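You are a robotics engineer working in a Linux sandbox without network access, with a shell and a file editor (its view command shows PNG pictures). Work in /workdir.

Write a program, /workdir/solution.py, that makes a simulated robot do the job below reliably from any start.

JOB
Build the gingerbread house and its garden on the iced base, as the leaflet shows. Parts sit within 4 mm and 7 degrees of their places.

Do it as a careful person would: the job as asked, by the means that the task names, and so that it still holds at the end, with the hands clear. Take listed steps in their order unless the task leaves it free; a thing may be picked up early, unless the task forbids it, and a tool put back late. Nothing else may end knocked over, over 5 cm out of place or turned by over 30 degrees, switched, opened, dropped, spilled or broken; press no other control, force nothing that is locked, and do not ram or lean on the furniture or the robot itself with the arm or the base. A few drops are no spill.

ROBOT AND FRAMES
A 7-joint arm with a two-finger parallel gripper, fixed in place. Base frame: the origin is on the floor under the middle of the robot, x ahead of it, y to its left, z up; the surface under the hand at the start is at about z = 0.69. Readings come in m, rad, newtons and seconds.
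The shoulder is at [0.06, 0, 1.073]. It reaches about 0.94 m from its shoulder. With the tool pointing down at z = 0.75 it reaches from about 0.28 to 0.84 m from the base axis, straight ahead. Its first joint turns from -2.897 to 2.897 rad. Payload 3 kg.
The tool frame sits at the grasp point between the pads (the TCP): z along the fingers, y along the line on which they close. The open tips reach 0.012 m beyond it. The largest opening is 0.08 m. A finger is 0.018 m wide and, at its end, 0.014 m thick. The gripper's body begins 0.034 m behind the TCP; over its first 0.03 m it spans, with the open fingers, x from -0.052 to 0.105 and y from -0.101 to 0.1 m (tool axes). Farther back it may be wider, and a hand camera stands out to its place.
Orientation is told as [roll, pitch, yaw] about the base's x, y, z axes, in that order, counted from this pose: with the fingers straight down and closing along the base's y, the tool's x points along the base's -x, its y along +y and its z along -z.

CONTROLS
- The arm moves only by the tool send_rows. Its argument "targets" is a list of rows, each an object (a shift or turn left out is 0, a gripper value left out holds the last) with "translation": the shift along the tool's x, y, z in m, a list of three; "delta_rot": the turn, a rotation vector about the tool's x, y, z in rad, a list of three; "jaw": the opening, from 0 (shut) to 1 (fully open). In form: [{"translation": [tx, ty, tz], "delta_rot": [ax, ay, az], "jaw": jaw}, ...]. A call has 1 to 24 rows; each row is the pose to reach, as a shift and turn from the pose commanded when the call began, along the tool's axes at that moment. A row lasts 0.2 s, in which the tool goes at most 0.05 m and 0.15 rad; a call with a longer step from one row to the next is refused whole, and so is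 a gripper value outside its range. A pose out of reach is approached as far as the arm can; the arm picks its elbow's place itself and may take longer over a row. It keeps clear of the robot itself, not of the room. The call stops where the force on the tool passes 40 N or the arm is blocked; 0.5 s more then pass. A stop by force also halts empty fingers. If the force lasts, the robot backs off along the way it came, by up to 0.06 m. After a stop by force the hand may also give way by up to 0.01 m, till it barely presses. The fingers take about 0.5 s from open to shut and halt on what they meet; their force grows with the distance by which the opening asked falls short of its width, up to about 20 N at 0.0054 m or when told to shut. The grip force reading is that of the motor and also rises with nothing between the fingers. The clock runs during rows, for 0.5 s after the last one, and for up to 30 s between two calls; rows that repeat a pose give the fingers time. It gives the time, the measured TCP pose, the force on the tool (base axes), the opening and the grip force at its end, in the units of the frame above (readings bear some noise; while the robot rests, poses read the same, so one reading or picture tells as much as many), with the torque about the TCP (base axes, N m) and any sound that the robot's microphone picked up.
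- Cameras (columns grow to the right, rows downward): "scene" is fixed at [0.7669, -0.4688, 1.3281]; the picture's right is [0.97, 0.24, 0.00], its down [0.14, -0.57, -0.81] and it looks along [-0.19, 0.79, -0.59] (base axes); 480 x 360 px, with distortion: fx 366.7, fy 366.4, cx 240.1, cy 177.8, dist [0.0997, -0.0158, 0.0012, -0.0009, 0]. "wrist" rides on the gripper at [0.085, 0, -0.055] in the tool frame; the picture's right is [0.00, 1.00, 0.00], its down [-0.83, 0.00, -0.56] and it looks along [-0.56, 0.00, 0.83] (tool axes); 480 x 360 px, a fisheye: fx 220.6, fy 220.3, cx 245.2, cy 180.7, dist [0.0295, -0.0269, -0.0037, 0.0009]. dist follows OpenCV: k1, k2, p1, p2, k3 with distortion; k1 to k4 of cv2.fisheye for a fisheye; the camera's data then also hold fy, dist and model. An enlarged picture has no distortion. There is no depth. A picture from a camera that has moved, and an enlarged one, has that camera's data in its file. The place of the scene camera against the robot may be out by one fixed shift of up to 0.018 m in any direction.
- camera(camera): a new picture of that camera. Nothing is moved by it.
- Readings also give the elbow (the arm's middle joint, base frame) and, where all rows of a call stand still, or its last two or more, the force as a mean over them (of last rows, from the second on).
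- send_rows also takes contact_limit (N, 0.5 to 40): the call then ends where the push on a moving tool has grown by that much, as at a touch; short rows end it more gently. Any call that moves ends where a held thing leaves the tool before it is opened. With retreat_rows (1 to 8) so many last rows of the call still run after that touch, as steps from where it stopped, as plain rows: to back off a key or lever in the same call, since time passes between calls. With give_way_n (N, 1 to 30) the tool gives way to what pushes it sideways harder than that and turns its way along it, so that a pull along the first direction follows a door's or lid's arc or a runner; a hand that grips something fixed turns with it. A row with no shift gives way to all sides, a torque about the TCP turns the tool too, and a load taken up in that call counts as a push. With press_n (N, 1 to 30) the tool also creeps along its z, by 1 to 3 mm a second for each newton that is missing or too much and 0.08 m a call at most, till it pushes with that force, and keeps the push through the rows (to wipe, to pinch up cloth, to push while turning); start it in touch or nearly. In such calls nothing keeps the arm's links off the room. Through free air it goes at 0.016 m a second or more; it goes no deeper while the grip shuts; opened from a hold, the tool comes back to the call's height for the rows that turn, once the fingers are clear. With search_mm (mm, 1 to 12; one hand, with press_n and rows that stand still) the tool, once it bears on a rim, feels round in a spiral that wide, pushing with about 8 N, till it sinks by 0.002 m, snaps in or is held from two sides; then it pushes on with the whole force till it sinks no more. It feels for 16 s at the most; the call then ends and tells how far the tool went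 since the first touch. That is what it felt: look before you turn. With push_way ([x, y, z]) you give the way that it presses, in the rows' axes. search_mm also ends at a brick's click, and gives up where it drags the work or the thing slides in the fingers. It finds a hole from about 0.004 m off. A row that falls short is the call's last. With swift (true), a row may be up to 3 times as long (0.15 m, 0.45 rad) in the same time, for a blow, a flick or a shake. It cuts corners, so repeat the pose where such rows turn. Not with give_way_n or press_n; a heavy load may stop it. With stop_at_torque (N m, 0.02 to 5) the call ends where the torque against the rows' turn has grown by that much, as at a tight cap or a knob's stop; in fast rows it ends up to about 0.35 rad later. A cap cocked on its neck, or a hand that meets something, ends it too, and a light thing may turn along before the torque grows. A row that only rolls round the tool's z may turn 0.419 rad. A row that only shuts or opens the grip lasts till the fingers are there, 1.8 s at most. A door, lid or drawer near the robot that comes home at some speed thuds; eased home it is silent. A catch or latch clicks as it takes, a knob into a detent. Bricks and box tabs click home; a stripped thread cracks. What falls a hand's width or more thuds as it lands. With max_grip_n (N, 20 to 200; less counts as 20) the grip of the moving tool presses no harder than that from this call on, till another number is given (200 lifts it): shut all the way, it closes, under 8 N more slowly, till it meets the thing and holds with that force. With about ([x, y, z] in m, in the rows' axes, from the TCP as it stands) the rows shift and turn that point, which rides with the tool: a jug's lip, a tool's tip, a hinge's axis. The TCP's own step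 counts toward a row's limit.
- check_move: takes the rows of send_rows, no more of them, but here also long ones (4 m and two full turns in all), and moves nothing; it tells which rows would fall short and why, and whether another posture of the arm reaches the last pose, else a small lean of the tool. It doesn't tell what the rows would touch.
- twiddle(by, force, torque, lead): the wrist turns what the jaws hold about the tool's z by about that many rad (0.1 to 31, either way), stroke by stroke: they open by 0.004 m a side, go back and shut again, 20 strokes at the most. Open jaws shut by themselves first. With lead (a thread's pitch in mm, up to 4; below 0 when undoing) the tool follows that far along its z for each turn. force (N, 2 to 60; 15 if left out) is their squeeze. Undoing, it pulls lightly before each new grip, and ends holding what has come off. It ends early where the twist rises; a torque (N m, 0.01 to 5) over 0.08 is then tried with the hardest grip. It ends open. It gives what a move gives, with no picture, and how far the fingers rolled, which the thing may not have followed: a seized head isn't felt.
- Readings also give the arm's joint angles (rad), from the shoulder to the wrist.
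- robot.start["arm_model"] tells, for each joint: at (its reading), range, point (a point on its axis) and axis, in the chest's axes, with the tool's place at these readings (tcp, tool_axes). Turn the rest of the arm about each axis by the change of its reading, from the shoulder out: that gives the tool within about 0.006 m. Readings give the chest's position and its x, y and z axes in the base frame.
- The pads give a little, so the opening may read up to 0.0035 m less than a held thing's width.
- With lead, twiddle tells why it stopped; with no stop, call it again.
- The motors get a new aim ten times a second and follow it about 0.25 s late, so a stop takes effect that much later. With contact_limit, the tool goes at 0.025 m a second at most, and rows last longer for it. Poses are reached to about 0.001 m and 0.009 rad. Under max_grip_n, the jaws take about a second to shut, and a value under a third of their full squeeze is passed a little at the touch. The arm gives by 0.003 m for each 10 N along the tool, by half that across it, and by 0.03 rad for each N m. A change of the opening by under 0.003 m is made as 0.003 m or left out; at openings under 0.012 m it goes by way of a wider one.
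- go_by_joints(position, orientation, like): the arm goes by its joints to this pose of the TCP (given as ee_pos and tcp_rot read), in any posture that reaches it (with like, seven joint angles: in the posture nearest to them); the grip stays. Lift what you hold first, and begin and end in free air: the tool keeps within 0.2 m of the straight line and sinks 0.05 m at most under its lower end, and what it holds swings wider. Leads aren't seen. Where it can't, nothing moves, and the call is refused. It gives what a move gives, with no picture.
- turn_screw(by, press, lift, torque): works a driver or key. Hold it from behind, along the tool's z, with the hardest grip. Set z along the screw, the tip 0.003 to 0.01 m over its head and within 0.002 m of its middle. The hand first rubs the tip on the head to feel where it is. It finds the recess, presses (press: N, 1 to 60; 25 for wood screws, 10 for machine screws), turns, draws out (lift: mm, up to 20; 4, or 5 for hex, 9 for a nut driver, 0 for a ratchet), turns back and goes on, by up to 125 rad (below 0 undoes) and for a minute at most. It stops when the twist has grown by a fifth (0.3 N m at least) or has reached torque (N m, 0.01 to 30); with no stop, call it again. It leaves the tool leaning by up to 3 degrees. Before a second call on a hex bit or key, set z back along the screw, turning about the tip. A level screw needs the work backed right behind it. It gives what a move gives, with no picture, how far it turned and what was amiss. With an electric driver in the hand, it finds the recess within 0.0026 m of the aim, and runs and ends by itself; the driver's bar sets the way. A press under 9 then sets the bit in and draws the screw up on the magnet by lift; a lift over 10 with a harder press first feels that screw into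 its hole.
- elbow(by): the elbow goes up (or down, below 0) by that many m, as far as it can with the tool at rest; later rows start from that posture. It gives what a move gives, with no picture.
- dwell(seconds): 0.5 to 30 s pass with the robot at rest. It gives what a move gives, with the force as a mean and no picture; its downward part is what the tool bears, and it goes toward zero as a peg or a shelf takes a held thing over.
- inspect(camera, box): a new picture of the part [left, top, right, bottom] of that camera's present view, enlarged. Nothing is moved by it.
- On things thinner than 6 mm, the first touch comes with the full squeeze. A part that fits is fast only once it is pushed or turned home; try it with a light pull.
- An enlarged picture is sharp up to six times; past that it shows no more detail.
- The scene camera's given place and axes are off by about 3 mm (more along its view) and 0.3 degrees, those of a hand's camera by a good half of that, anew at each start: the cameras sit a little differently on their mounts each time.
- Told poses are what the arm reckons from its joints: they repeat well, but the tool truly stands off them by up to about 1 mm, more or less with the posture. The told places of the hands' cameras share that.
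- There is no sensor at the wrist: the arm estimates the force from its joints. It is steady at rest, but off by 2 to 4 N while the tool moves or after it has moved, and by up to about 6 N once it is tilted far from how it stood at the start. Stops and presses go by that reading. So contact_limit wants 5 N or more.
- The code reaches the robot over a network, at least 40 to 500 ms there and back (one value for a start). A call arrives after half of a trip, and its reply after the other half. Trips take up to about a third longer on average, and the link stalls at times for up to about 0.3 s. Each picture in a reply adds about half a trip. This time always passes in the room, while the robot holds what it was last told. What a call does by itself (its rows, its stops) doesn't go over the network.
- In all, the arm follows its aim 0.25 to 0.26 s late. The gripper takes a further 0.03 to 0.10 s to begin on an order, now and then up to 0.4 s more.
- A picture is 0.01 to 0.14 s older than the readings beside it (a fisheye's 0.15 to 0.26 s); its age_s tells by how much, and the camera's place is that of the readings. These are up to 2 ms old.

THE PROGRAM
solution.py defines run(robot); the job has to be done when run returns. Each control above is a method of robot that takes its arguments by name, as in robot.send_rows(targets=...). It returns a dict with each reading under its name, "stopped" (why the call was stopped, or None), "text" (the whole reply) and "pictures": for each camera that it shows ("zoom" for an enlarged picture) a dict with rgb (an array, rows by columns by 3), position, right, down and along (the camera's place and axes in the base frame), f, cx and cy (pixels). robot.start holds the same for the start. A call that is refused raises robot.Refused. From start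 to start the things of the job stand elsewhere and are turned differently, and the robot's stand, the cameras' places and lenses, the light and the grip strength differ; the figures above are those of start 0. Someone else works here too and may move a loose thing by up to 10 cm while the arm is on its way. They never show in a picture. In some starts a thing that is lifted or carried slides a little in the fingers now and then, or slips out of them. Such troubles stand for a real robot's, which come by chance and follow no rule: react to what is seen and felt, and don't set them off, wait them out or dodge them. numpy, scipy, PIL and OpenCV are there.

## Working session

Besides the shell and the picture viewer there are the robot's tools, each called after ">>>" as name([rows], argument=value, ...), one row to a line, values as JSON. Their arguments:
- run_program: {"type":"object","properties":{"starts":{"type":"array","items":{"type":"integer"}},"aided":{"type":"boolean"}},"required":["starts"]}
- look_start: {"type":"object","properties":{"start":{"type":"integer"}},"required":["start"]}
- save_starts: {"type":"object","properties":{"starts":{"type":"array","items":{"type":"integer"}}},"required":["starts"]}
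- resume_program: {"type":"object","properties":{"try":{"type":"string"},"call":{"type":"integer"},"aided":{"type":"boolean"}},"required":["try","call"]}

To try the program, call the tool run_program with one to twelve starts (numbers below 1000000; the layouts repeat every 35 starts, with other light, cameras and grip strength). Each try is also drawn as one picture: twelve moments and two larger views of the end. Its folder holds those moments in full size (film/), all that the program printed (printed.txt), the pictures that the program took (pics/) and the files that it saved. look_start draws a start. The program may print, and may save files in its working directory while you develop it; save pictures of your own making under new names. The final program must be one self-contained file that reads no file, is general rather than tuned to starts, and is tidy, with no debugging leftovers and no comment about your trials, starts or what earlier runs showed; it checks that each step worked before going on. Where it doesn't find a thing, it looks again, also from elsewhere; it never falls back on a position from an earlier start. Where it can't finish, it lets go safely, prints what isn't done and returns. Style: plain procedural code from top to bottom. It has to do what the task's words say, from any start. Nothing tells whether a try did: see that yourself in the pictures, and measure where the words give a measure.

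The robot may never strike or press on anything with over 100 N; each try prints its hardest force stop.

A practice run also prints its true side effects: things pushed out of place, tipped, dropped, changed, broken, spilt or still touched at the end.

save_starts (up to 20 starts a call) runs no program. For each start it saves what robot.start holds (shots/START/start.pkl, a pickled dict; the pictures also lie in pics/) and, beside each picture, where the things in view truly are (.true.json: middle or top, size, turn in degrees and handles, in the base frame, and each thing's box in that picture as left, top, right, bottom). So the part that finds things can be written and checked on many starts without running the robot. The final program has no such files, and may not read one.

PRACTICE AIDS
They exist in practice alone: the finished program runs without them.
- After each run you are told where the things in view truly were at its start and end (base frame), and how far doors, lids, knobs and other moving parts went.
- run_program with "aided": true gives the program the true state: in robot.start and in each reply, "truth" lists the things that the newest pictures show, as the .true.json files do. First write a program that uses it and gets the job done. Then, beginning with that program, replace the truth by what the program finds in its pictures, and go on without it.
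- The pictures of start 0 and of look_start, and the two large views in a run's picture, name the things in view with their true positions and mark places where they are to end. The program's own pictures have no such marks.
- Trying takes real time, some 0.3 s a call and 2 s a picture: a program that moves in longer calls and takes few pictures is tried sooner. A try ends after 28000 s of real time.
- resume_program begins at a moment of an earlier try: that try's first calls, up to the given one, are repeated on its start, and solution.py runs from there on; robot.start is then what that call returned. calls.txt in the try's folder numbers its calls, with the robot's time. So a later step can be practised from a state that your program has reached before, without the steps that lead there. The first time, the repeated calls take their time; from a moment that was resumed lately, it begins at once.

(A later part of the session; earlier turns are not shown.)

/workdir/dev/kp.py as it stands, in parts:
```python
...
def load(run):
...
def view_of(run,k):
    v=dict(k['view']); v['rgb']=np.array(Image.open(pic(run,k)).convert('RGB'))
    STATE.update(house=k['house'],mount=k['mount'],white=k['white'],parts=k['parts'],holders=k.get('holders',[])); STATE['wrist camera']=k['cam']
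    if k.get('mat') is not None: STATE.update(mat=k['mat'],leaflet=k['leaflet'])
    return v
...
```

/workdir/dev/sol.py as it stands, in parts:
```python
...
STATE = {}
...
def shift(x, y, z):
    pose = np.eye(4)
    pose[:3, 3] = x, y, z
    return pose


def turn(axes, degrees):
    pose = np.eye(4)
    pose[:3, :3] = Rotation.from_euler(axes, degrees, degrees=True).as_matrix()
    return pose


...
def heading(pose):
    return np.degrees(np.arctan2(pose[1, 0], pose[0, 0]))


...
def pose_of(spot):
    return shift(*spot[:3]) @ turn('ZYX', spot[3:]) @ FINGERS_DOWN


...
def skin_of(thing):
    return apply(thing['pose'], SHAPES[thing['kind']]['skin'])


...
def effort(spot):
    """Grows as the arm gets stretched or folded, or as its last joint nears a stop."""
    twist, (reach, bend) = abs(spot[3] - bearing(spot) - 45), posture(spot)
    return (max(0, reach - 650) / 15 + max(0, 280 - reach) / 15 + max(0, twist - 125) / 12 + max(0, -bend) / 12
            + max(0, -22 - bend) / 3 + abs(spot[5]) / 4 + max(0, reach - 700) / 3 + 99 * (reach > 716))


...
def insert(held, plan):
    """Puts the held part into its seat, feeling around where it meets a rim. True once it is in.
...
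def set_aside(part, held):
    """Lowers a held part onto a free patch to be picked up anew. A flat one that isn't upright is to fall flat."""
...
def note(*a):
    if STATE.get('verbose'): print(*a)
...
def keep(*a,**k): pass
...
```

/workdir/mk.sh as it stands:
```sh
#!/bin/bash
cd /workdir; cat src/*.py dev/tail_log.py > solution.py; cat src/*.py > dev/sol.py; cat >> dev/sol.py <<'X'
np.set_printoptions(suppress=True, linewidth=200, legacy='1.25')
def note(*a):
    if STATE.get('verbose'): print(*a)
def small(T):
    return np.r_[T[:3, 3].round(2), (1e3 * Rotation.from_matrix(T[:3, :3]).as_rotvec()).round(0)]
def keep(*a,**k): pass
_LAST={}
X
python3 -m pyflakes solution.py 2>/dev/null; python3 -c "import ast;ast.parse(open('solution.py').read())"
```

```bash
cd /workdir && cat dev/t64.py | head -70; cat mkfinal.py; awk 'length>120' solution.py | wc -l; diff <(cat dev/final_024.py) solution.py
```

```text
import sys,os,time; sys.path.insert(0,'/workdir/dev')
from kp import *
import sol
sol.reachable=lambda *s: all(effort(x)<30 for x in s)
NAMES={ON_MAT:'mat',ON_FOOT:'stand',IN_HOLDER:'holder'}
def show(part,place):
    t0=time.time(); pl=workable_plan(part,place)
    if pl is None: return None,'none %.0fs'%(time.time()-t0)
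    A,B=spot_of(pl['source']@pl['grasp']),spot_of(pl['pose']@pl['spin']@pl['grasp'])
    return pl,'w%d %s > %s %s c%.0f room %s %.0fs'%(pl['width'],A[3:].round(),B[3:].round(),'F' if pl['place'] is not None else NAMES[pl['seating']],pl['cost'],np.round(pl['room'],1),time.time()-t0)
def chain(part,place):
    for _ in range(4):
        pl,o=show(part,place); print('    ',o,flush=True)
        if pl is None or pl['place'] is not None: return
        part['pose']=pl['pose']@pl['spin']
def setup(run,kind,n=0):
    k=[k for k in load(run) if k['label']=='look' and k['kind']==kind][n]; view_of(run,k)
    STATE['aim']=k['view']['tool']; STATE['reading']={'width':.08}
    part=min([p for p in STATE['parts'] if p['kind']==kind],key=lambda p:norm(p['pose']-k['pose']))
    part['fallen']=True; return part
if sys.argv[1]=='gum':
    for xyz in ((-174,-132,11),(0,-90,16),(170,-184,11),(30,-120,29)):
        part=setup('028_start193','yellow gumdrop'); part['pose']=STATE['house']@shift(*xyz)@turn('x',180); print(xyz); chain(part,shift(0,-90,-13))
else:
    rng=np.random.default_rng(0)
    for run in sys.argv[2:]:
        for yaw,face in ((0,90),(0,-90),(70,90),(110,-90)):
            part=setup(run,'gable'); part['pose']=STATE['house']@shift(0,-35,3.5)@turn('z',yaw)@turn('x',face)@shift(0,0,-55); print(run,yaw,face); chain(part,shift(0,45,-13))
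import glob,re,ast,sys
s=''.join(open(f).read() for f in sorted(glob.glob('/workdir/src/*.py')))
s=''.join(l for l in s.splitlines(True) if not re.search(r'\bnote\(|\bkeep\(|_LAST|# DEV',l))
t=ast.parse(s)
out=sys.argv[1] if len(sys.argv)>1 else '/workdir/solution.py'
open(out,'w').write(s)
for n,l in enumerate(s.splitlines(),1):
    if len(l)>120: print('long',n,len(l),l.strip()[:70])
names=[n for n in ast.walk(t) if isinstance(n,ast.Name)]
loads={n.id for n in names if isinstance(n.ctx,ast.Load)}
import builtins
defs={n.id for n in names if isinstance(n.ctx,ast.Store)}|{n.name for n in ast.walk(t) if isinstance(n,ast.FunctionDef)}|{a.arg for n in ast.walk(t) if isinstance(n,ast.arguments) for a in n.args+n.kwonlyargs+[x for x in (n.vararg,n.kwarg) if x]}|{(a.asname or a.name) for n in ast.walk(t) if isinstance(n,(ast.Import,ast.ImportFrom)) for a in n.names}|{n.name for n in ast.walk(t) if isinstance(n,ast.ExceptHandler)}
print('undefined',loads-defs-set(dir(builtins))); print('unused',defs-loads-{'_','run'})
for f in t.body:
    if isinstance(f,ast.FunctionDef):
        st={n.id for n in ast.walk(f) if isinstance(n,ast.Name) and isinstance(n.ctx,ast.Store)}|{a.arg for a in f.args.args}
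        ld={n.id for n in ast.walk(f) if isinstance(n,ast.Name) and isinstance(n.ctx,ast.Load)}
        if st-ld-{'_'}: print('unused in',f.name,st-ld-{'_'})
print(len(s.splitlines()),'lines')
0
1300c1300,1303
<     """Takes a fallen part that is measured to rest nearly level on the mat or the icing to rest just so."""
---
>     """Takes a fallen part that is measured to rest nearly level on the mat or the icing to rest just so.
> 
>     A gumdrop that stands on its head has the outline of an upright one that hovers a little.
>     """
1313a1317,1321
>     if part['kind'] in GUMDROPS and part['pose'][2, 2] > .99:
>         x, y, z = (inv(STATE['house']) @ part['pose'])[:3, 3]
>         above = z - (MAT if not on_plate(x, y) else -13 * (z < -3))
>         if 3.5 < above < 8:
>             part['pose'] = part['pose'] @ shift(0, 0, GUMDROP[-1][1] - above) @ turn('x', 180)
1321c1329,1330
<     part['pose'], share = best[:2] if best[1] > max(share + .04, .6) else (pose, share)
---
>     enough = .45 if part['kind'] == 'ridge stick' else .6
>     part['pose'], share = best[:2] if best[1] > max(share + .04, enough) else (pose, share)
1327c1336,1339
<     """Measures a loose part's pose: from above if it stands as expected, else from all sides. False if it is gone."""
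---
>     """Measures a loose part's pose: from above if it stands as expected, else from all sides. False if it is gone.
> 
>     A part that turns up near the rims of the pictures is measured anew, with the pictures aimed at it.
>     """
1334,1335c1346,1353
<     views = list(pictures_of(part, yaw, ((-80, 25), (80, 25), (0, 25), (0, 0), (-40, 25), (40, 25)), 4))
<     return len(views) > 1 and measure_fallen(views, part) > .45
---
>     for _ in range(3):
>         expected = skin_of(part).mean(0)
>         views = list(pictures_of(part, yaw, ((-80, 25), (80, 25), (0, 25), (0, 0), (-40, 25), (40, 25)), 4))
>         if len(views) < 2 or measure_fallen(views, part) < .45:
>             break
>         if norm(skin_of(part).mean(0) - expected) < 18:
>             return True
>     return False
1351a1370,1377
> def spilled(view, part):
>     """How much of a part's colour on and around its outline lies clearly outside of it in a picture."""
>     distance = norm(skin_of(part).mean(0) - view['pose'][:3, 3])
>     away = cv2.distanceTransform(1 - silhouette(view, faces_of(part)), cv2.DIST_L2, 3) * distance / view['f']
>     coloured = likeness(view, part['kind'], distance) * open_view(view) * (away < 12) > .5
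>     return (coloured & (away > 2)).sum() / (coloured.sum() + 1)
> 
> 
1367a1394,1395
>     if part['kind'] in GUMDROPS and max(spilled(view, dict(part, pose=pose)) for view in views) > .08:
>         return False
1482c1510
<     """Lowers a held part, tilted as it is, onto a free patch where it can be picked up anew."""
---
>     """Lowers a held part onto a free patch to be picked up anew. A flat one that isn't upright is to fall flat."""
1483a1512,1514
>     _, face, top = (hand @ held)[:3, :3].T
>     if part['kind'] in FLAT_KINDS and top[2] < .9:
>         hand = nudge([0, 0, 0, *np.cross(face, (0, 0, np.copysign(350, face[2])))]) @ hand
```

```bash
cd /workdir && cat > dev/t67.py <<'E'
import sys,os,time; sys.path.insert(0,'/workdir/dev')
from kp import *
import sol
sol.reachable=lambda *s: all(effort(x)<30 for x in s)
def trav(spot,gap=None,part=None,held=None):
    print('   travel',spot.round(), 'face',(pose_of(spot)@held)[:3,1].round(2)); STATE['aim']=pose_of(spot); return True
sol.travel=trav
sol.go_up=lambda h,**k: print('   go_up',round(h))
sol.tool=lambda: STATE['aim']
def setup(run,kind,n=0):
    k=[k for k in load(run) if k['label']=='look' and k['kind']==kind][n]; view_of(run,k)
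    STATE['aim']=k['view']['tool']; STATE['reading']={'width':.006}
    part=min([p for p in STATE['parts'] if p['kind']==kind],key=lambda p:norm(p['pose']-k['pose']))
    part['fallen']=True; return part
for kind in ('fence','wall','tree top','post'):
  for rot in (turn('y',90),turn('x',180),turn('x',70),turn('y',40)):
    part=setup('028_start193',kind)
    part['pose']=STATE['house']@shift(-200,-100,100)@rot
    hand=pose_of([*skin_of(part).mean(0)[:2],skin_of(part)[:,2].max()-5,heading(STATE['house']),0,0])
    STATE['aim']=hand; held=inv(hand)@part['pose']
    t=time.time(); print(kind,'face',part['pose'][:3,1].round(2)); sol.set_aside(part,held); print('   %.1fs'%(time.time()-t))
E
./mk.sh >/dev/null 2>&1; python3 dev/t67.py 2>&1 | tail -70; python3 mkfinal.py
```

```text
fence face [ 0.71  0.71 -0.  ]
   travel [558.  57. 817.  -0.  -0. -20.] face [ 0.    0.94 -0.34]
   go_up -104
   0.4s
fence face [-0.71 -0.71  0.  ]
   travel [558.  55. 801.  -0.  -0. -20.] face [-0.   -0.94  0.34]
   go_up -88
   0.4s
fence face [0.24 0.24 0.94]
   travel [557.  48. 779. -45.  -0.   7.] face [0.16 0.16 0.97]
   go_up -65
   0.4s
fence face [ 0.71  0.71 -0.  ]
   travel [558.  58. 817.  -0.  -0. -20.] face [ 0.    0.94 -0.34]
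   go_up -104
   0.4s
wall face [ 0.71  0.71 -0.  ]
   travel [304. 528. 835.  -0.  -0. -20.] face [ 0.    0.94 -0.34]
   go_up -121
   0.2s
wall face [-0.71 -0.71  0.  ]
   travel [304. 526. 824.  -0.  -0. -20.] face [-0.   -0.94  0.34]
   go_up -111
   0.2s
wall face [0.24 0.24 0.94]
   travel [127. 409. 785.  -0.   0.   7.] face [-0.    0.23  0.97]
   go_up -72
   0.1s
wall face [ 0.71  0.71 -0.  ]
   travel [304. 531. 849.  -0.  -0. -20.] face [ 0.    0.94 -0.34]
   go_up -136
   0.1s
Traceback (most recent call last):
  File "/workdir/dev/t67.py", line 17, in <module>
    part=setup('028_start193',kind)
  File "/workdir/dev/t67.py", line 11, in setup
    k=[k for k in load(run) if k['label']=='look' and k['kind']==kind][n]; view_of(run,k)
      ~~~~~~~~~~~~~~~~~~~~~~~~~~~~~~~~~~~~~~~~~~~~~~~~~~~~~~~~~~~~~~~~^^^
IndexError: list index out of range
undefined set()
unused {None}
1692 lines
```

```bash
cd /workdir && cp solution.py dev/final_029.py && grep -c "note(\|keep(" solution.py
```

```text
0
```

>>> run_program(starts=[32,33,34,315,316,317,318,319,320,321,322,323], aided=false)

```text
start 32: the program ran to its end; ended at 1222 s after 843 calls; force stops 0; side effects: none; picture: runs/029_start32/film.png
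truly, at the start (base frame, m): heart gable middle [0.594, 0.075, 0.762], turned -90.0 degrees; window gable middle [0.519, -0.045, 0.762], turned -90.0 degrees; house wall middle [0.459, 0.075, 0.736], turned -90.0 degrees; fence piece middle [0.389, 0.075, 0.724], turned -90.0 degrees; tree foot middle [0.604, -0.46, 0.736], turned -90.0 degrees; house wall middle [0.434, -0.045, 0.736], turned -90.0 degrees; fence piece middle [0.369, -0.045, 0.724], turned -90.0 degrees; tree foot middle [0.604, -0.55, 0.736], turned -90.0 degrees; chocolate door middle [0.609, -0.055, 0.731], turned -90.0 degrees; tree top middle [0.539, -0.46, 0.739], turned -90.0 degrees; candy post middle [0.604, -0.635, 0.737], turned -90.0 degrees; roof panel middle [0.424, -0.465, 0.714], turned -90.0 degrees; tree top middle [0.539, -0.55, 0.739], turned -90.0 degrees; candy post middle [0.539, -0.635, 0.737], turned -90.0 degrees; roof panel middle [0.424, -0.58, 0.714], turned -90.0 degrees; red gumdrop middle [0.309, -0.37, 0.716], turned -90.0 degrees
truly, at the end (base frame, m): heart gable middle [0.544, -0.26, 0.767], turned -90.0 degrees; window gable middle [0.454, -0.26, 0.767], turned -90.0 degrees; fence piece middle [0.381, -0.17, 0.729], turned -90.0 degrees; tree foot middle [0.514, -0.36, 0.741], turned -90.0 degrees; house wall middle [0.499, -0.303, 0.741], turned 180.0 degrees; fence piece middle [0.381, -0.35, 0.729], turned -90.0 degrees; tree foot middle [0.514, -0.16, 0.741], turned -90.0 degrees; chocolate door middle [0.443, -0.26, 0.736], turned 90.0 degrees; tree top middle [0.514, -0.36, 0.757], turned -180.0 degrees; candy post middle [0.381, -0.296, 0.742], turned -19.0 degrees; roof panel middle [0.499, -0.222, 0.805], turned -90.0 degrees; tree top middle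 [0.514, -0.159, 0.757], turned -180.0 degrees; candy post middle [0.38, -0.224, 0.742], turned -28.0 degrees; roof panel middle [0.499, -0.298, 0.805], turned -90.0 degrees; red gumdrop middle [0.434, -0.165, 0.721], turned -133.0 degrees; yellow gumdrop middle [0.409, -0.26, 0.721], turned 93.0 degrees
The house and its garden are built.

start 33: the program ran to its end; ended at 1110 s after 782 calls; force stops 0; side effects: none; picture: runs/029_start33/film.png
truly, at the start (base frame, m): heart gable middle [0.402, 0.579, 0.762], turned -45.0 degrees; window gable middle [0.434, 0.441, 0.762], turned -45.0 degrees; house wall middle [0.307, 0.484, 0.736], turned -45.0 degrees; fence piece middle [0.257, 0.434, 0.724], turned -45.0 degrees; tree foot middle [0.788, 0.208, 0.736], turned -45.0 degrees; house wall middle [0.374, 0.381, 0.736], turned -45.0 degrees; fence piece middle [0.328, 0.335, 0.724], turned -45.0 degrees; tree foot middle [0.851, 0.144, 0.736], turned -45.0 degrees; chocolate door middle [0.505, 0.498, 0.731], turned -45.0 degrees; tree top middle [0.742, 0.162, 0.739], turned -45.0 degrees; candy post middle [0.911, 0.084, 0.737], turned -45.0 degrees; roof panel middle [0.664, 0.077, 0.714], turned -45.0 degrees; tree top middle [0.805, 0.098, 0.739], turned -45.0 degrees; candy post middle [0.865, 0.038, 0.737], turned -45.0 degrees; roof panel middle [0.745, -0.004, 0.714], turned -45.0 degrees; red gumdrop middle [0.515, 0.063, 0.716], turned -45.0 degrees
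truly, at the end (base frame, m): heart gable middle [0.604, 0.307, 0.767], turned -45.0 degrees; window gable middle [0.54, 0.243, 0.767], turned -45.0 degrees; house wall middle [0.541, 0.306, 0.741], turned -135.0 degrees; fence piece middle [0.552, 0.128, 0.729], turned -45.0 degrees; tree foot middle [0.653, 0.215, 0.741], turned -45.0 degrees; fence piece middle [0.424, 0.255, 0.729], turned -45.0 degrees; tree foot middle [0.512, 0.356, 0.741], turned -45.0 degrees; chocolate door middle [0.533, 0.236, 0.736], turned -45.0 degrees; tree top middle [0.653, 0.215, 0.757], turned -135.0 degrees; candy post middle [0.514, 0.167, 0.742], turned 23.0 degrees; roof panel middle [0.544, 0.302, 0.805], turned -45.0 degrees; tree top middle [0.512, 0.356, 0.757], turned 45.0 degrees; candy post middle [0.463, 0.217, 0.742], turned 18.0 degrees; roof panel middle [0.599, 0.248, 0.805], turned -45.0 degrees; red gumdrop middle [0.458, 0.297, 0.721], turned -119.0 degrees; yellow gumdrop middle [0.508, 0.211, 0.721], turned 0.0 degrees
The house and its garden are built.

start 34: the program ran to its end; ended at 1909 s after 1212 calls; force stops 0; side effects: none; picture: runs/029_start34/film.png
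truly, at the start (base frame, m): heart gable middle [0.438, 0.544, 0.762], turned -45.0 degrees; window gable middle [0.469, 0.406, 0.762], turned -45.0 degrees; house wall middle [0.342, 0.448, 0.736], turned -45.0 degrees; fence piece middle [0.293, 0.399, 0.724], turned -45.0 degrees; tree foot middle [0.823, 0.173, 0.736], turned -45.0 degrees; house wall middle [0.409, 0.346, 0.736], turned -45.0 degrees; fence piece middle [0.363, 0.3, 0.724], turned -45.0 degrees; tree foot middle [0.887, 0.109, 0.736], turned -45.0 degrees; chocolate door middle [0.54, 0.463, 0.731], turned -45.0 degrees; tree top middle [0.777, 0.127, 0.739], turned -45.0 degrees; candy post middle [0.947, 0.049, 0.737], turned -45.0 degrees; roof panel middle [0.699, 0.042, 0.714], turned -45.0 degrees; tree top middle [0.841, 0.063, 0.739], turned -45.0 degrees; candy post middle [0.901, 0.003, 0.737], turned -45.0 degrees; roof panel middle [0.781, -0.039, 0.714], turned -45.0 degrees; red gumdrop middle [0.551, 0.028, 0.716], turned -45.0 degrees
truly, at the end (base frame, m): heart gable middle [0.64, 0.274, 0.767], turned -46.0 degrees; window gable middle [0.575, 0.21, 0.767], turned -45.0 degrees; house wall middle [0.638, 0.21, 0.741], turned -135.0 degrees; fence piece middle [0.587, 0.095, 0.729], turned -45.0 degrees; tree foot middle [0.688, 0.181, 0.741], turned -45.0 degrees; fence piece middle [0.46, 0.223, 0.729], turned -46.0 degrees; tree foot middle [0.548, 0.323, 0.741], turned -45.0 degrees; chocolate door middle [0.568, 0.203, 0.736], turned -45.0 degrees; tree top middle [0.547, 0.323, 0.757], turned -135.0 degrees; candy post middle [0.498, 0.184, 0.742], turned 39.0 degrees; roof panel middle [0.634, 0.214, 0.805], turned -45.0 degrees; tree top middle [0.689, 0.18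, 0.757], turned 45.0 degrees; candy post middle [0.548, 0.133, 0.742], turned 40.0 degrees; roof panel middle [0.581, 0.269, 0.805], turned -45.0 degrees; red gumdrop middle [0.494, 0.263, 0.721], turned -99.0 degrees; yellow gumdrop middle [0.543, 0.179, 0.721], turned -101.0 degrees
The house and its garden are built.

start 315: the program ran to its end; ended at 1298 s after 866 calls; force stops 0; side effects: none; picture: runs/029_start315/film.png
truly, at the start (base frame, m): heart gable middle [0.402, 0.579, 0.762], turned -45.0 degrees; window gable middle [0.434, 0.441, 0.762], turned -45.0 degrees; house wall middle [0.307, 0.484, 0.736], turned -45.0 degrees; fence piece middle [0.257, 0.434, 0.724], turned -45.0 degrees; tree foot middle [0.788, 0.208, 0.736], turned -45.0 degrees; house wall middle [0.374, 0.381, 0.736], turned -45.0 degrees; fence piece middle [0.328, 0.335, 0.724], turned -45.0 degrees; tree foot middle [0.851, 0.144, 0.736], turned -45.0 degrees; chocolate door middle [0.505, 0.498, 0.731], turned -45.0 degrees; tree top middle [0.742, 0.162, 0.739], turned -45.0 degrees; candy post middle [0.911, 0.084, 0.737], turned -45.0 degrees; roof panel middle [0.664, 0.077, 0.714], turned -45.0 degrees; tree top middle [0.805, 0.098, 0.739], turned -45.0 degrees; candy post middle [0.865, 0.038, 0.737], turned -45.0 degrees; roof panel middle [0.745, -0.004, 0.714], turned -45.0 degrees; red gumdrop middle [0.515, 0.063, 0.716], turned -45.0 degrees
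truly, at the end (base frame, m): heart gable middle [0.604, 0.307, 0.767], turned -45.0 degrees; window gable middle [0.54, 0.243, 0.767], turned -45.0 degrees; fence piece middle [0.552, 0.128, 0.729], turned -45.0 degrees; tree foot middle [0.653, 0.215, 0.741], turned -45.0 degrees; house wall middle [0.603, 0.244, 0.741], turned -135.0 degrees; fence piece middle [0.425, 0.255, 0.729], turned -45.0 degrees; tree foot middle [0.512, 0.357, 0.741], turned -45.0 degrees; chocolate door middle [0.533, 0.236, 0.736], turned -45.0 degrees; tree top middle [0.653, 0.215, 0.757], turned -135.0 degrees; candy post middle [0.514, 0.167, 0.742], turned 23.0 degrees; roof panel middle [0.545, 0.302, 0.805], turned -45.0 degrees; tree top middle [0.512, 0.357, 0.757], turned 45.0 degrees; candy post middle [0.463, 0.217, 0.742], turned 17.0 degrees; roof panel middle [0.599, 0.248, 0.805], turned -45.0 degrees; red gumdrop middle [0.459, 0.296, 0.721], turned -123.0 degrees; yellow gumdrop middle [0.508, 0.211, 0.721], turned 173.0 degrees
The house and its garden are built.

start 316: the program ran to its end; ended at 1133 s after 776 calls; force stops 0; side effects: none; picture: runs/029_start316/film.png
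truly, at the start (base frame, m): heart gable middle [0.594, 0.025, 0.762], turned -90.0 degrees; window gable middle [0.519, -0.095, 0.762], turned -90.0 degrees; house wall middle [0.459, 0.025, 0.736], turned -90.0 degrees; fence piece middle [0.389, 0.025, 0.724], turned -90.0 degrees; tree foot middle [0.604, -0.51, 0.736], turned -90.0 degrees; house wall middle [0.434, -0.095, 0.736], turned -90.0 degrees; fence piece middle [0.369, -0.095, 0.724], turned -90.0 degrees; tree foot middle [0.604, -0.6, 0.736], turned -90.0 degrees; chocolate door middle [0.609, -0.105, 0.731], turned -90.0 degrees; tree top middle [0.539, -0.51, 0.739], turned -90.0 degrees; candy post middle [0.604, -0.685, 0.737], turned -90.0 degrees; roof panel middle [0.424, -0.515, 0.714], turned -90.0 degrees; tree top middle [0.539, -0.6, 0.739], turned -90.0 degrees; candy post middle [0.539, -0.685, 0.737], turned -90.0 degrees; roof panel middle [0.424, -0.63, 0.714], turned -90.0 degrees; red gumdrop middle [0.309, -0.42, 0.716], turned -90.0 degrees
truly, at the end (base frame, m): window gable middle [0.454, -0.31, 0.767], turned -90.0 degrees; fence piece middle [0.381, -0.22, 0.729], turned -90.0 degrees; tree foot middle [0.514, -0.41, 0.741], turned -90.0 degrees; house wall middle [0.499, -0.354, 0.741], turned -180.0 degrees; fence piece middle [0.381, -0.4, 0.729], turned -90.0 degrees; tree foot middle [0.514, -0.21, 0.741], turned -90.0 degrees; chocolate door middle [0.443, -0.31, 0.736], turned 90.0 degrees; tree top middle [0.514, -0.41, 0.757], turned -180.0 degrees; candy post middle [0.381, -0.274, 0.742], turned -13.0 degrees; roof panel middle [0.499, -0.348, 0.805], turned -90.0 degrees; tree top middle [0.514, -0.21, 0.757], turned 0.0 degrees; candy post middle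 [0.381, -0.346, 0.742], turned -10.0 degrees; roof panel middle [0.499, -0.272, 0.805], turned -90.0 degrees; red gumdrop middle [0.434, -0.215, 0.721], turned -120.0 degrees; yellow gumdrop middle [0.409, -0.31, 0.721], turned 179.0 degrees; purple gumdrop middle [0.433, -0.405, 0.721], turned -89.0 degrees
The house and its garden are built.

start 317: the program ran to its end; ended at 1155 s after 833 calls; force stops 0; side effects: none; picture: runs/029_start317/film.png
truly, at the start (base frame, m): heart gable middle [0.367, 0.544, 0.762], turned -45.0 degrees; window gable middle [0.399, 0.406, 0.762], turned -45.0 degrees; house wall middle [0.271, 0.448, 0.736], turned -45.0 degrees; fence piece middle [0.222, 0.399, 0.724], turned -45.0 degrees; tree foot middle [0.752, 0.173, 0.736], turned -45.0 degrees; house wall middle [0.339, 0.346, 0.736], turned -45.0 degrees; fence piece middle [0.293, 0.3, 0.724], turned -45.0 degrees; tree foot middle [0.816, 0.109, 0.736], turned -45.0 degrees; chocolate door middle [0.469, 0.463, 0.731], turned -45.0 degrees; tree top middle [0.706, 0.127, 0.739], turned -45.0 degrees; candy post middle [0.876, 0.049, 0.737], turned -45.0 degrees; roof panel middle [0.629, 0.042, 0.714], turned -45.0 degrees; tree top middle [0.77, 0.063, 0.739], turned -45.0 degrees; candy post middle [0.83, 0.003, 0.737], turned -45.0 degrees; roof panel middle [0.71, -0.039, 0.714], turned -45.0 degrees; red gumdrop middle [0.48, 0.028, 0.716], turned -45.0 degrees
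truly, at the end (base frame, m): heart gable middle [0.568, 0.272, 0.767], turned -45.0 degrees; window gable middle [0.504, 0.208, 0.767], turned -45.0 degrees; house wall middle [0.568, 0.209, 0.741], turned -135.0 degrees; fence piece middle [0.517, 0.092, 0.729], turned -45.0 degrees; tree foot middle [0.618, 0.18, 0.741], turned -45.0 degrees; fence piece middle [0.39, 0.22, 0.729], turned -45.0 degrees; tree foot middle [0.477, 0.321, 0.741], turned -45.0 degrees; chocolate door middle [0.498, 0.201, 0.736], turned 135.0 degrees; tree top middle [0.619, 0.18, 0.757], turned -135.0 degrees; candy post middle [0.478, 0.131, 0.742], turned 30.0 degrees; roof panel middle [0.51, 0.267, 0.805], turned -45.0 degrees; tree top middle [0.477, 0.322, 0.757], turned -135.0 degrees; candy post middle [0.428, 0.181, 0.742], turned -47.0 degrees; roof panel middle [0.564, 0.213, 0.805], turned -45.0 degrees; red gumdrop middle [0.423, 0.261, 0.721], turned -135.0 degrees; yellow gumdrop middle [0.473, 0.177, 0.721], turned 141.0 degrees
The house and its garden are built.

start 318: the program ran to its end; ended at 1543 s after 890 calls; force stops 0; side effects: none; picture: runs/029_start318/film.png
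truly, at the start (base frame, m): heart gable middle [0.367, 0.614, 0.762], turned -45.0 degrees; window gable middle [0.399, 0.477, 0.762], turned -45.0 degrees; house wall middle [0.272, 0.519, 0.736], turned -45.0 degrees; fence piece middle [0.222, 0.47, 0.724], turned -45.0 degrees; tree foot middle [0.752, 0.243, 0.736], turned -45.0 degrees; house wall middle [0.339, 0.416, 0.736], turned -45.0 degrees; fence piece middle [0.293, 0.371, 0.724], turned -45.0 degrees; tree foot middle [0.816, 0.18, 0.736], turned -45.0 degrees; chocolate door middle [0.47, 0.533, 0.731], turned -45.0 degrees; tree top middle [0.706, 0.197, 0.739], turned -45.0 degrees; candy post middle [0.876, 0.12, 0.737], turned -45.0 degrees; roof panel middle [0.629, 0.112, 0.714], turned -45.0 degrees; tree top middle [0.77, 0.134, 0.739], turned -45.0 degrees; candy post middle [0.83, 0.074, 0.737], turned -45.0 degrees; roof panel middle [0.71, 0.031, 0.714], turned -45.0 degrees; red gumdrop middle [0.48, 0.098, 0.716], turned -45.0 degrees
truly, at the end (base frame, m): heart gable middle [0.568, 0.342, 0.767], turned -45.0 degrees; window gable middle [0.505, 0.279, 0.767], turned -45.0 degrees; house wall middle [0.506, 0.342, 0.741], turned -135.0 degrees; fence piece middle [0.517, 0.163, 0.729], turned -45.0 degrees; tree foot middle [0.618, 0.25, 0.741], turned -45.0 degrees; fence piece middle [0.39, 0.291, 0.729], turned -45.0 degrees; tree foot middle [0.477, 0.392, 0.741], turned -45.0 degrees; chocolate door middle [0.497, 0.271, 0.736], turned -45.0 degrees; tree top middle [0.617, 0.25, 0.757], turned -135.0 degrees; candy post middle [0.478, 0.202, 0.742], turned 47.0 degrees; roof panel middle [0.51, 0.338, 0.805], turned -45.0 degrees; tree top middle [0.476, 0.392,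 0.757], turned -135.0 degrees; candy post middle [0.427, 0.253, 0.742], turned -91.0 degrees; roof panel middle [0.564, 0.284, 0.805], turned -45.0 degrees; red gumdrop middle [0.423, 0.331, 0.721], turned -135.0 degrees; yellow gumdrop middle [0.473, 0.246, 0.721], turned 119.0 degrees
The house and its garden are built.

start 319: the program ran to its end; ended at 1110 s after 774 calls; force stops 0; side effects: none; picture: runs/029_start319/film.png
truly, at the start (base frame, m): heart gable middle [0.594, 0.075, 0.762], turned -90.0 degrees; window gable middle [0.519, -0.045, 0.762], turned -90.0 degrees; house wall middle [0.459, 0.075, 0.736], turned -90.0 degrees; fence piece middle [0.389, 0.075, 0.724], turned -90.0 degrees; tree foot middle [0.604, -0.46, 0.736], turned -90.0 degrees; house wall middle [0.434, -0.045, 0.736], turned -90.0 degrees; fence piece middle [0.369, -0.045, 0.724], turned -90.0 degrees; tree foot middle [0.604, -0.55, 0.736], turned -90.0 degrees; chocolate door middle [0.609, -0.055, 0.731], turned -90.0 degrees; tree top middle [0.539, -0.46, 0.739], turned -90.0 degrees; candy post middle [0.604, -0.635, 0.737], turned -90.0 degrees; roof panel middle [0.424, -0.465, 0.714], turned -90.0 degrees; tree top middle [0.539, -0.55, 0.739], turned -90.0 degrees; candy post middle [0.539, -0.635, 0.737], turned -90.0 degrees; roof panel middle [0.424, -0.58, 0.714], turned -90.0 degrees; red gumdrop middle [0.309, -0.37, 0.716], turned -90.0 degrees
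truly, at the end (base frame, m): heart gable middle [0.544, -0.26, 0.767], turned -90.0 degrees; window gable middle [0.454, -0.26, 0.767], turned -90.0 degrees; house wall middle [0.499, -0.304, 0.741], turned 180.0 degrees; fence piece middle [0.381, -0.17, 0.729], turned -90.0 degrees; tree foot middle [0.514, -0.36, 0.741], turned -90.0 degrees; fence piece middle [0.381, -0.35, 0.729], turned -90.0 degrees; tree foot middle [0.514, -0.16, 0.741], turned -90.0 degrees; chocolate door middle [0.443, -0.26, 0.736], turned 90.0 degrees; tree top middle [0.514, -0.36, 0.757], turned 180.0 degrees; candy post middle [0.381, -0.296, 0.742], turned -9.0 degrees; roof panel middle [0.499, -0.298, 0.805], turned -90.0 degrees; tree top middle [0.514, -0.16, 0.757], turned -180.0 degrees; candy post middle [0.381, -0.224, 0.742], turned -31.0 degrees; roof panel middle [0.5, -0.222, 0.805], turned -90.0 degrees; red gumdrop middle [0.434, -0.166, 0.721], turned -132.0 degrees; yellow gumdrop middle [0.409, -0.26, 0.721], turned -179.0 degrees
The house and its garden are built.

start 320: the program ran to its end; ended at 1357 s after 891 calls; force stops 0; side effects: none; picture: runs/029_start320/film.png
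truly, at the start (base frame, m): heart gable middle [0.402, 0.579, 0.762], turned -45.0 degrees; window gable middle [0.434, 0.441, 0.762], turned -45.0 degrees; house wall middle [0.307, 0.484, 0.736], turned -45.0 degrees; fence piece middle [0.257, 0.434, 0.724], turned -45.0 degrees; tree foot middle [0.788, 0.208, 0.736], turned -45.0 degrees; house wall middle [0.374, 0.381, 0.736], turned -45.0 degrees; fence piece middle [0.328, 0.335, 0.724], turned -45.0 degrees; tree foot middle [0.851, 0.144, 0.736], turned -45.0 degrees; chocolate door middle [0.505, 0.498, 0.731], turned -45.0 degrees; tree top middle [0.742, 0.162, 0.739], turned -45.0 degrees; candy post middle [0.911, 0.084, 0.737], turned -45.0 degrees; roof panel middle [0.664, 0.077, 0.714], turned -45.0 degrees; tree top middle [0.805, 0.098, 0.739], turned -45.0 degrees; candy post middle [0.865, 0.038, 0.737], turned -45.0 degrees; roof panel middle [0.745, -0.004, 0.714], turned -45.0 degrees; red gumdrop middle [0.515, 0.063, 0.716], turned -45.0 degrees
truly, at the end (base frame, m): heart gable middle [0.604, 0.307, 0.767], turned -45.0 degrees; window gable middle [0.54, 0.243, 0.767], turned -45.0 degrees; house wall middle [0.541, 0.307, 0.741], turned -135.0 degrees; fence piece middle [0.552, 0.128, 0.729], turned -45.0 degrees; tree foot middle [0.653, 0.215, 0.741], turned -45.0 degrees; fence piece middle [0.425, 0.255, 0.729], turned -45.0 degrees; tree foot middle [0.512, 0.357, 0.741], turned -45.0 degrees; chocolate door middle [0.533, 0.236, 0.736], turned -45.0 degrees; tree top middle [0.653, 0.214, 0.757], turned -135.0 degrees; candy post middle [0.514, 0.167, 0.742], turned 34.0 degrees; roof panel middle [0.545, 0.302, 0.805], turned -45.0 degrees; tree top middle [0.511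, 0.356, 0.757], turned 45.0 degrees; candy post middle [0.463, 0.217, 0.742], turned -144.0 degrees; roof panel middle [0.599, 0.248, 0.805], turned -45.0 degrees; red gumdrop middle [0.458, 0.296, 0.721], turned -110.0 degrees; yellow gumdrop middle [0.509, 0.211, 0.721], turned -31.0 degrees
The house and its garden are built.

start 321: the program ran to its end; ended at 1218 s after 786 calls; force stops 0; side effects: none; picture: runs/029_start321/film.png
truly, at the start (base frame, m): heart gable middle [0.367, 0.544, 0.762], turned -45.0 degrees; window gable middle [0.399, 0.406, 0.762], turned -45.0 degrees; house wall middle [0.272, 0.448, 0.736], turned -45.0 degrees; fence piece middle [0.222, 0.399, 0.724], turned -45.0 degrees; tree foot middle [0.752, 0.173, 0.736], turned -45.0 degrees; house wall middle [0.339, 0.346, 0.736], turned -45.0 degrees; fence piece middle [0.293, 0.3, 0.724], turned -45.0 degrees; tree foot middle [0.816, 0.109, 0.736], turned -45.0 degrees; chocolate door middle [0.47, 0.462, 0.731], turned -45.0 degrees; tree top middle [0.706, 0.127, 0.739], turned -45.0 degrees; candy post middle [0.876, 0.049, 0.737], turned -45.0 degrees; roof panel middle [0.629, 0.042, 0.714], turned -45.0 degrees; tree top middle [0.77, 0.063, 0.739], turned -45.0 degrees; candy post middle [0.83, 0.003, 0.737], turned -45.0 degrees; roof panel middle [0.71, -0.04, 0.714], turned -45.0 degrees; red gumdrop middle [0.48, 0.028, 0.716], turned -45.0 degrees
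truly, at the end (base frame, m): heart gable middle [0.568, 0.272, 0.767], turned -45.0 degrees; window gable middle [0.505, 0.208, 0.767], turned -45.0 degrees; fence piece middle [0.517, 0.093, 0.729], turned -45.0 degrees; tree foot middle [0.618, 0.18, 0.741], turned -45.0 degrees; house wall middle [0.568, 0.209, 0.741], turned -135.0 degrees; fence piece middle [0.39, 0.22, 0.729], turned -45.0 degrees; tree foot middle [0.476, 0.321, 0.741], turned -45.0 degrees; chocolate door middle [0.497, 0.201, 0.736], turned 135.0 degrees; tree top middle [0.619, 0.18, 0.757], turned -135.0 degrees; candy post middle [0.478, 0.131, 0.742], turned 30.0 degrees; roof panel middle [0.563, 0.212, 0.805], turned -45.0 degrees; tree top middle [0.476, 0.321, 0.757], turned -135.0 degrees; candy post middle [0.427, 0.181, 0.742], turned -44.0 degrees; roof panel middle [0.509, 0.266, 0.805], turned -45.0 degrees; red gumdrop middle [0.423, 0.261, 0.721], turned -134.0 degrees; yellow gumdrop middle [0.473, 0.176, 0.721], turned -155.0 degrees
The house and its garden are built.

start 322: the program ran to its end; ended at 1337 s after 866 calls; force stops 0; side effects: none; picture: runs/029_start322/film.png
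truly, at the start (base frame, m): heart gable middle [0.594, 0.075, 0.762], turned -90.0 degrees; window gable middle [0.519, -0.045, 0.762], turned -90.0 degrees; house wall middle [0.459, 0.075, 0.736], turned -90.0 degrees; fence piece middle [0.389, 0.075, 0.724], turned -90.0 degrees; tree foot middle [0.604, -0.46, 0.736], turned -90.0 degrees; house wall middle [0.434, -0.045, 0.736], turned -90.0 degrees; fence piece middle [0.369, -0.045, 0.724], turned -90.0 degrees; tree foot middle [0.604, -0.55, 0.736], turned -90.0 degrees; chocolate door middle [0.609, -0.055, 0.731], turned -90.0 degrees; tree top middle [0.539, -0.46, 0.739], turned -90.0 degrees; candy post middle [0.604, -0.635, 0.737], turned -90.0 degrees; roof panel middle [0.424, -0.465, 0.714], turned -90.0 degrees; tree top middle [0.539, -0.55, 0.739], turned -90.0 degrees; candy post middle [0.539, -0.635, 0.737], turned -90.0 degrees; roof panel middle [0.424, -0.58, 0.714], turned -90.0 degrees; red gumdrop middle [0.309, -0.37, 0.716], turned -90.0 degrees
truly, at the end (base frame, m): heart gable middle [0.544, -0.26, 0.767], turned -90.0 degrees; window gable middle [0.454, -0.26, 0.767], turned -90.0 degrees; fence piece middle [0.381, -0.17, 0.729], turned -90.0 degrees; tree foot middle [0.513, -0.36, 0.741], turned -90.0 degrees; house wall middle [0.499, -0.304, 0.741], turned 180.0 degrees; fence piece middle [0.381, -0.35, 0.729], turned -90.0 degrees; tree foot middle [0.514, -0.16, 0.741], turned -90.0 degrees; chocolate door middle [0.444, -0.26, 0.736], turned 90.0 degrees; tree top middle [0.514, -0.36, 0.757], turned -180.0 degrees; candy post middle [0.381, -0.296, 0.742], turned -20.0 degrees; roof panel middle [0.498, -0.299, 0.805], turned -90.0 degrees; tree top middle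 [0.514, -0.16, 0.757], turned 180.0 degrees; candy post middle [0.381, -0.224, 0.742], turned -28.0 degrees; roof panel middle [0.499, -0.222, 0.805], turned -90.0 degrees; red gumdrop middle [0.434, -0.165, 0.721], turned -126.0 degrees; yellow gumdrop middle [0.409, -0.261, 0.721], turned 159.0 degrees
The house and its garden are built.

start 323: the program ran to its end; ended at 1189 s after 805 calls; force stops 0; side effects: none; picture: runs/029_start323/film.png
truly, at the start (base frame, m): heart gable middle [0.438, 0.473, 0.762], turned -45.0 degrees; window gable middle [0.469, 0.335, 0.762], turned -45.0 degrees; house wall middle [0.342, 0.378, 0.736], turned -45.0 degrees; fence piece middle [0.293, 0.328, 0.724], turned -45.0 degrees; tree foot middle [0.823, 0.102, 0.736], turned -45.0 degrees; house wall middle [0.409, 0.275, 0.736], turned -45.0 degrees; fence piece middle [0.363, 0.229, 0.724], turned -45.0 degrees; tree foot middle [0.887, 0.038, 0.736], turned -45.0 degrees; chocolate door middle [0.54, 0.392, 0.731], turned -45.0 degrees; tree top middle [0.777, 0.056, 0.739], turned -45.0 degrees; candy post middle [0.947, -0.022, 0.737], turned -45.0 degrees; roof panel middle [0.699, -0.029, 0.714], turned -45.0 degrees; tree top middle [0.841, -0.008, 0.739], turned -45.0 degrees; candy post middle [0.901, -0.068, 0.737], turned -45.0 degrees; roof panel middle [0.781, -0.11, 0.714], turned -45.0 degrees; red gumdrop middle [0.551, -0.043, 0.716], turned -45.0 degrees
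truly, at the end (base frame, m): window gable middle [0.575, 0.137, 0.767], turned -45.0 degrees; house wall middle [0.639, 0.138, 0.741], turned -135.0 degrees; fence piece middle [0.461, 0.149, 0.729], turned -45.0 degrees; tree foot middle [0.689, 0.109, 0.741], turned -45.0 degrees; fence piece middle [0.588, 0.022, 0.729], turned -45.0 degrees; tree foot middle [0.548, 0.251, 0.741], turned -45.0 degrees; chocolate door middle [0.568, 0.13, 0.736], turned 135.0 degrees; tree top middle [0.689, 0.109, 0.757], turned -135.0 degrees; candy post middle [0.498, 0.111, 0.742], turned 50.0 degrees; roof panel middle [0.581, 0.197, 0.805], turned -45.0 degrees; tree top middle [0.548, 0.251, 0.757], turned 45.0 degrees; candy post middle [0.55, 0.06, 0.742], turned 24.0 degrees; roof panel middle [0.634, 0.142, 0.805], turned -45.0 degrees; red gumdrop middle [0.494, 0.19, 0.721], turned -80.0 degrees; yellow gumdrop middle [0.544, 0.105, 0.721], turned -129.0 degrees; purple gumdrop middle [0.628, 0.056, 0.721], turned -44.0 degrees
The house and its garden are built.
```

```bash
cd /workdir && cmp solution.py dev/final_029.py && echo same && python3 - <<'E'
from PIL import Image, ImageDraw
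S=[32,33,34,315,316,317,318,319,320,321,322,323]
print(Image.open('runs/029_start32/film.png').size)
for g in range(3):
    ims=[]
    for s in S[4*g:4*g+4]:
        im=Image.open(f'runs/029_start{s}/film.png').convert('RGB'); im=im.crop((693,600,1227,im.size[1])); ImageDraw.Draw(im).text((5,20),str(s),fill=(255,0,0)); ims.append(im)
    w,h=ims[0].size
    sh=Image.new('RGB',(2*w,2*h))
    for i,im in enumerate(ims): sh.paste(im,(w*(i%2),h*(i//2)))
    sh=sh.resize((int(2*w*1.3),int(2*h*1.3)),Image.LANCZOS); sh.save(f'/tmp/end{g}.png'); print(sh.size)
E
ls runs/029_start32 runs/029_start32/film; for s in 32 33 34 315 316 317 318 319 320 321 322 323; do echo "$s: $(awk '$4=="camera"{printf "%s ", $2}' runs/029_start$s/calls.txt)"; done; head -5 runs/029_start32/calls.txt; cat dev/around.py dev/slips.py
```

```text
same
(1280, 1000)
(1388, 1040)
(1388, 1040)
(1388, 1040)
runs/029_start32:
calls.txt
film
film.png
pics
printed.txt
solution.py

runs/029_start32/film:
00_0s.png
01_36s.png
02_92s.png
03_135s.png
04_198s.png
05_276s.png
06_432s.png
07_592s.png
08_774s.png
09_910s.png
10_1069s.png
11_1222s.png
32: 5.6 28.4 30.8 33.2 36.0 38.4 40.8 45.2 47.6 50.0 52.7 55.1 57.5 655.0 658.9 661.5 666.4 669.4 
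33: 6.1 29.7 32.1 34.6 37.4 39.9 42.3 46.8 49.2 51.7 54.5 57.0 59.4 
34: 6.8 36.1 39.3 42.5 46.1 49.5 52.7 58.0 61.2 64.4 68.0 71.4 74.8 1486.6 1491.3 1494.9 1500.6 1504.6 
315: 6.6 29.3 31.7 34.1 36.9 39.2 41.6 46.0 48.4 50.7 53.5 55.9 58.2 
316: 6.0 29.4 31.9 34.4 37.4 39.9 42.4 46.9 49.4 51.9 54.8 57.3 59.9 
317: 6.8 29.3 31.6 33.9 36.6 38.9 41.3 45.7 48.0 50.3 53.0 55.3 57.6 247.1 250.9 253.4 258.2 261.1 
318: 7.4 37.5 40.8 44.2 48.0 51.3 54.7 60.0 63.5 66.9 70.6 73.9 77.3 837.7 842.5 846.1 851.9 855.9 1435.0 1439.8 1443.4 1449.2 1453.4 
319: 6.2 29.0 31.3 33.7 36.5 38.9 41.2 45.6 48.0 50.4 53.2 55.6 58.0 
320: 5.9 31.4 34.1 36.9 40.0 42.8 45.6 50.3 53.0 55.8 59.0 61.7 64.4 1039.1 1043.5 1048.7 1052.1 
321: 6.6 32.8 35.7 38.5 41.8 44.7 47.5 52.4 55.2 58.1 61.3 64.2 67.0 
322: 6.9 32.2 35.1 37.9 41.1 43.9 46.7 51.6 54.4 57.2 60.5 63.3 66.1 769.3 773.8 776.8 782.2 785.7 
323: 5.8 30.7 33.5 36.2 39.4 42.2 44.9 49.7 52.4 55.2 58.3 61.1 63.9 
1 3.4 s send_rows
2 3.5 s check_move
3 5.5 s send_rows
4 5.6 s camera
5 7.2 s inspect
import sys,glob,os,cv2,numpy as np
S=200; rows=[]
for spec in sys.argv[1:]:
    run,t0,t1=spec.split(':')
    C=[(float(l.split()[1]),l.split()[3]) for l in open(f'/workdir/runs/{run}/calls.txt') if l.split()[0].isdigit() and l.split()[3] in('camera','inspect')]
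    fs=sorted([f for f in glob.glob(f'/workdir/runs/{run}/pics/*.png') if not f.split('/')[-1].startswith('000_')],key=lambda f:int(f.split('/')[-1].split('_')[0]))
    ims=[]
    for (t,c),f in zip(C,fs):
        if float(t0)<=t<=float(t1) and (c=='inspect' or os.environ.get('ALL')):
            im=cv2.imread(f); s=S/max(im.shape[:2]); im=cv2.resize(im,None,fx=s,fy=s,interpolation=cv2.INTER_AREA)
            c=np.zeros((S,S,3),np.uint8); c[:im.shape[0],:im.shape[1]]=im
            cv2.putText(c,f'{run.split("start")[1]}: {t:.0f}s',(3,16),0,.5,(255,255,0),2); ims.append(c)
    while len(ims)%8: ims.append(np.zeros((S,S,3),np.uint8))
    rows+=[np.hstack(ims[i:i+8]) for i in range(0,len(ims),8)]
cv2.imwrite('/tmp/a.png',np.vstack(rows))
import sys; sys.path.insert(0,'/workdir/dev')
from kp import *
n=0
for run in sys.argv[1:]:
    run=run.rstrip('/').split('/')[-1]
    try: K=load(run)
    except Exception: continue
    first=None
    for k in K:
        if k['label'] in('gripped','lead'):
            pose=k['view']['tool']@k['held']
            r=true_of(k,k['kind'],pose)
            want=np.degrees(np.arccos(min(1,pose[2,2])))
            cur=(k['view']['tool'][:3,:3].T@r[0],r[1]['tilt']-want) if r and norm(r[0])<40 else None
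            if k['label']=='gripped': first=cur
            if k['label']=='lead' and cur and first:
                n+=1
                if norm(cur[0]-first[0])>2.2 or abs(cur[1]-first[1])>1.6 or norm(cur[0])>3 or abs(cur[1])>2.1:
                    print(run,k['call'],'t',round(k['time']),'%-12s'%k['kind'],first[0].round(1),round(first[1],1),'->',cur[0].round(1),round(cur[1],1),'gravity',(-k['view']['tool'][2,:3]).round(1),'gap',round(k['view']['gap'],1))
print(n,'carries')
```

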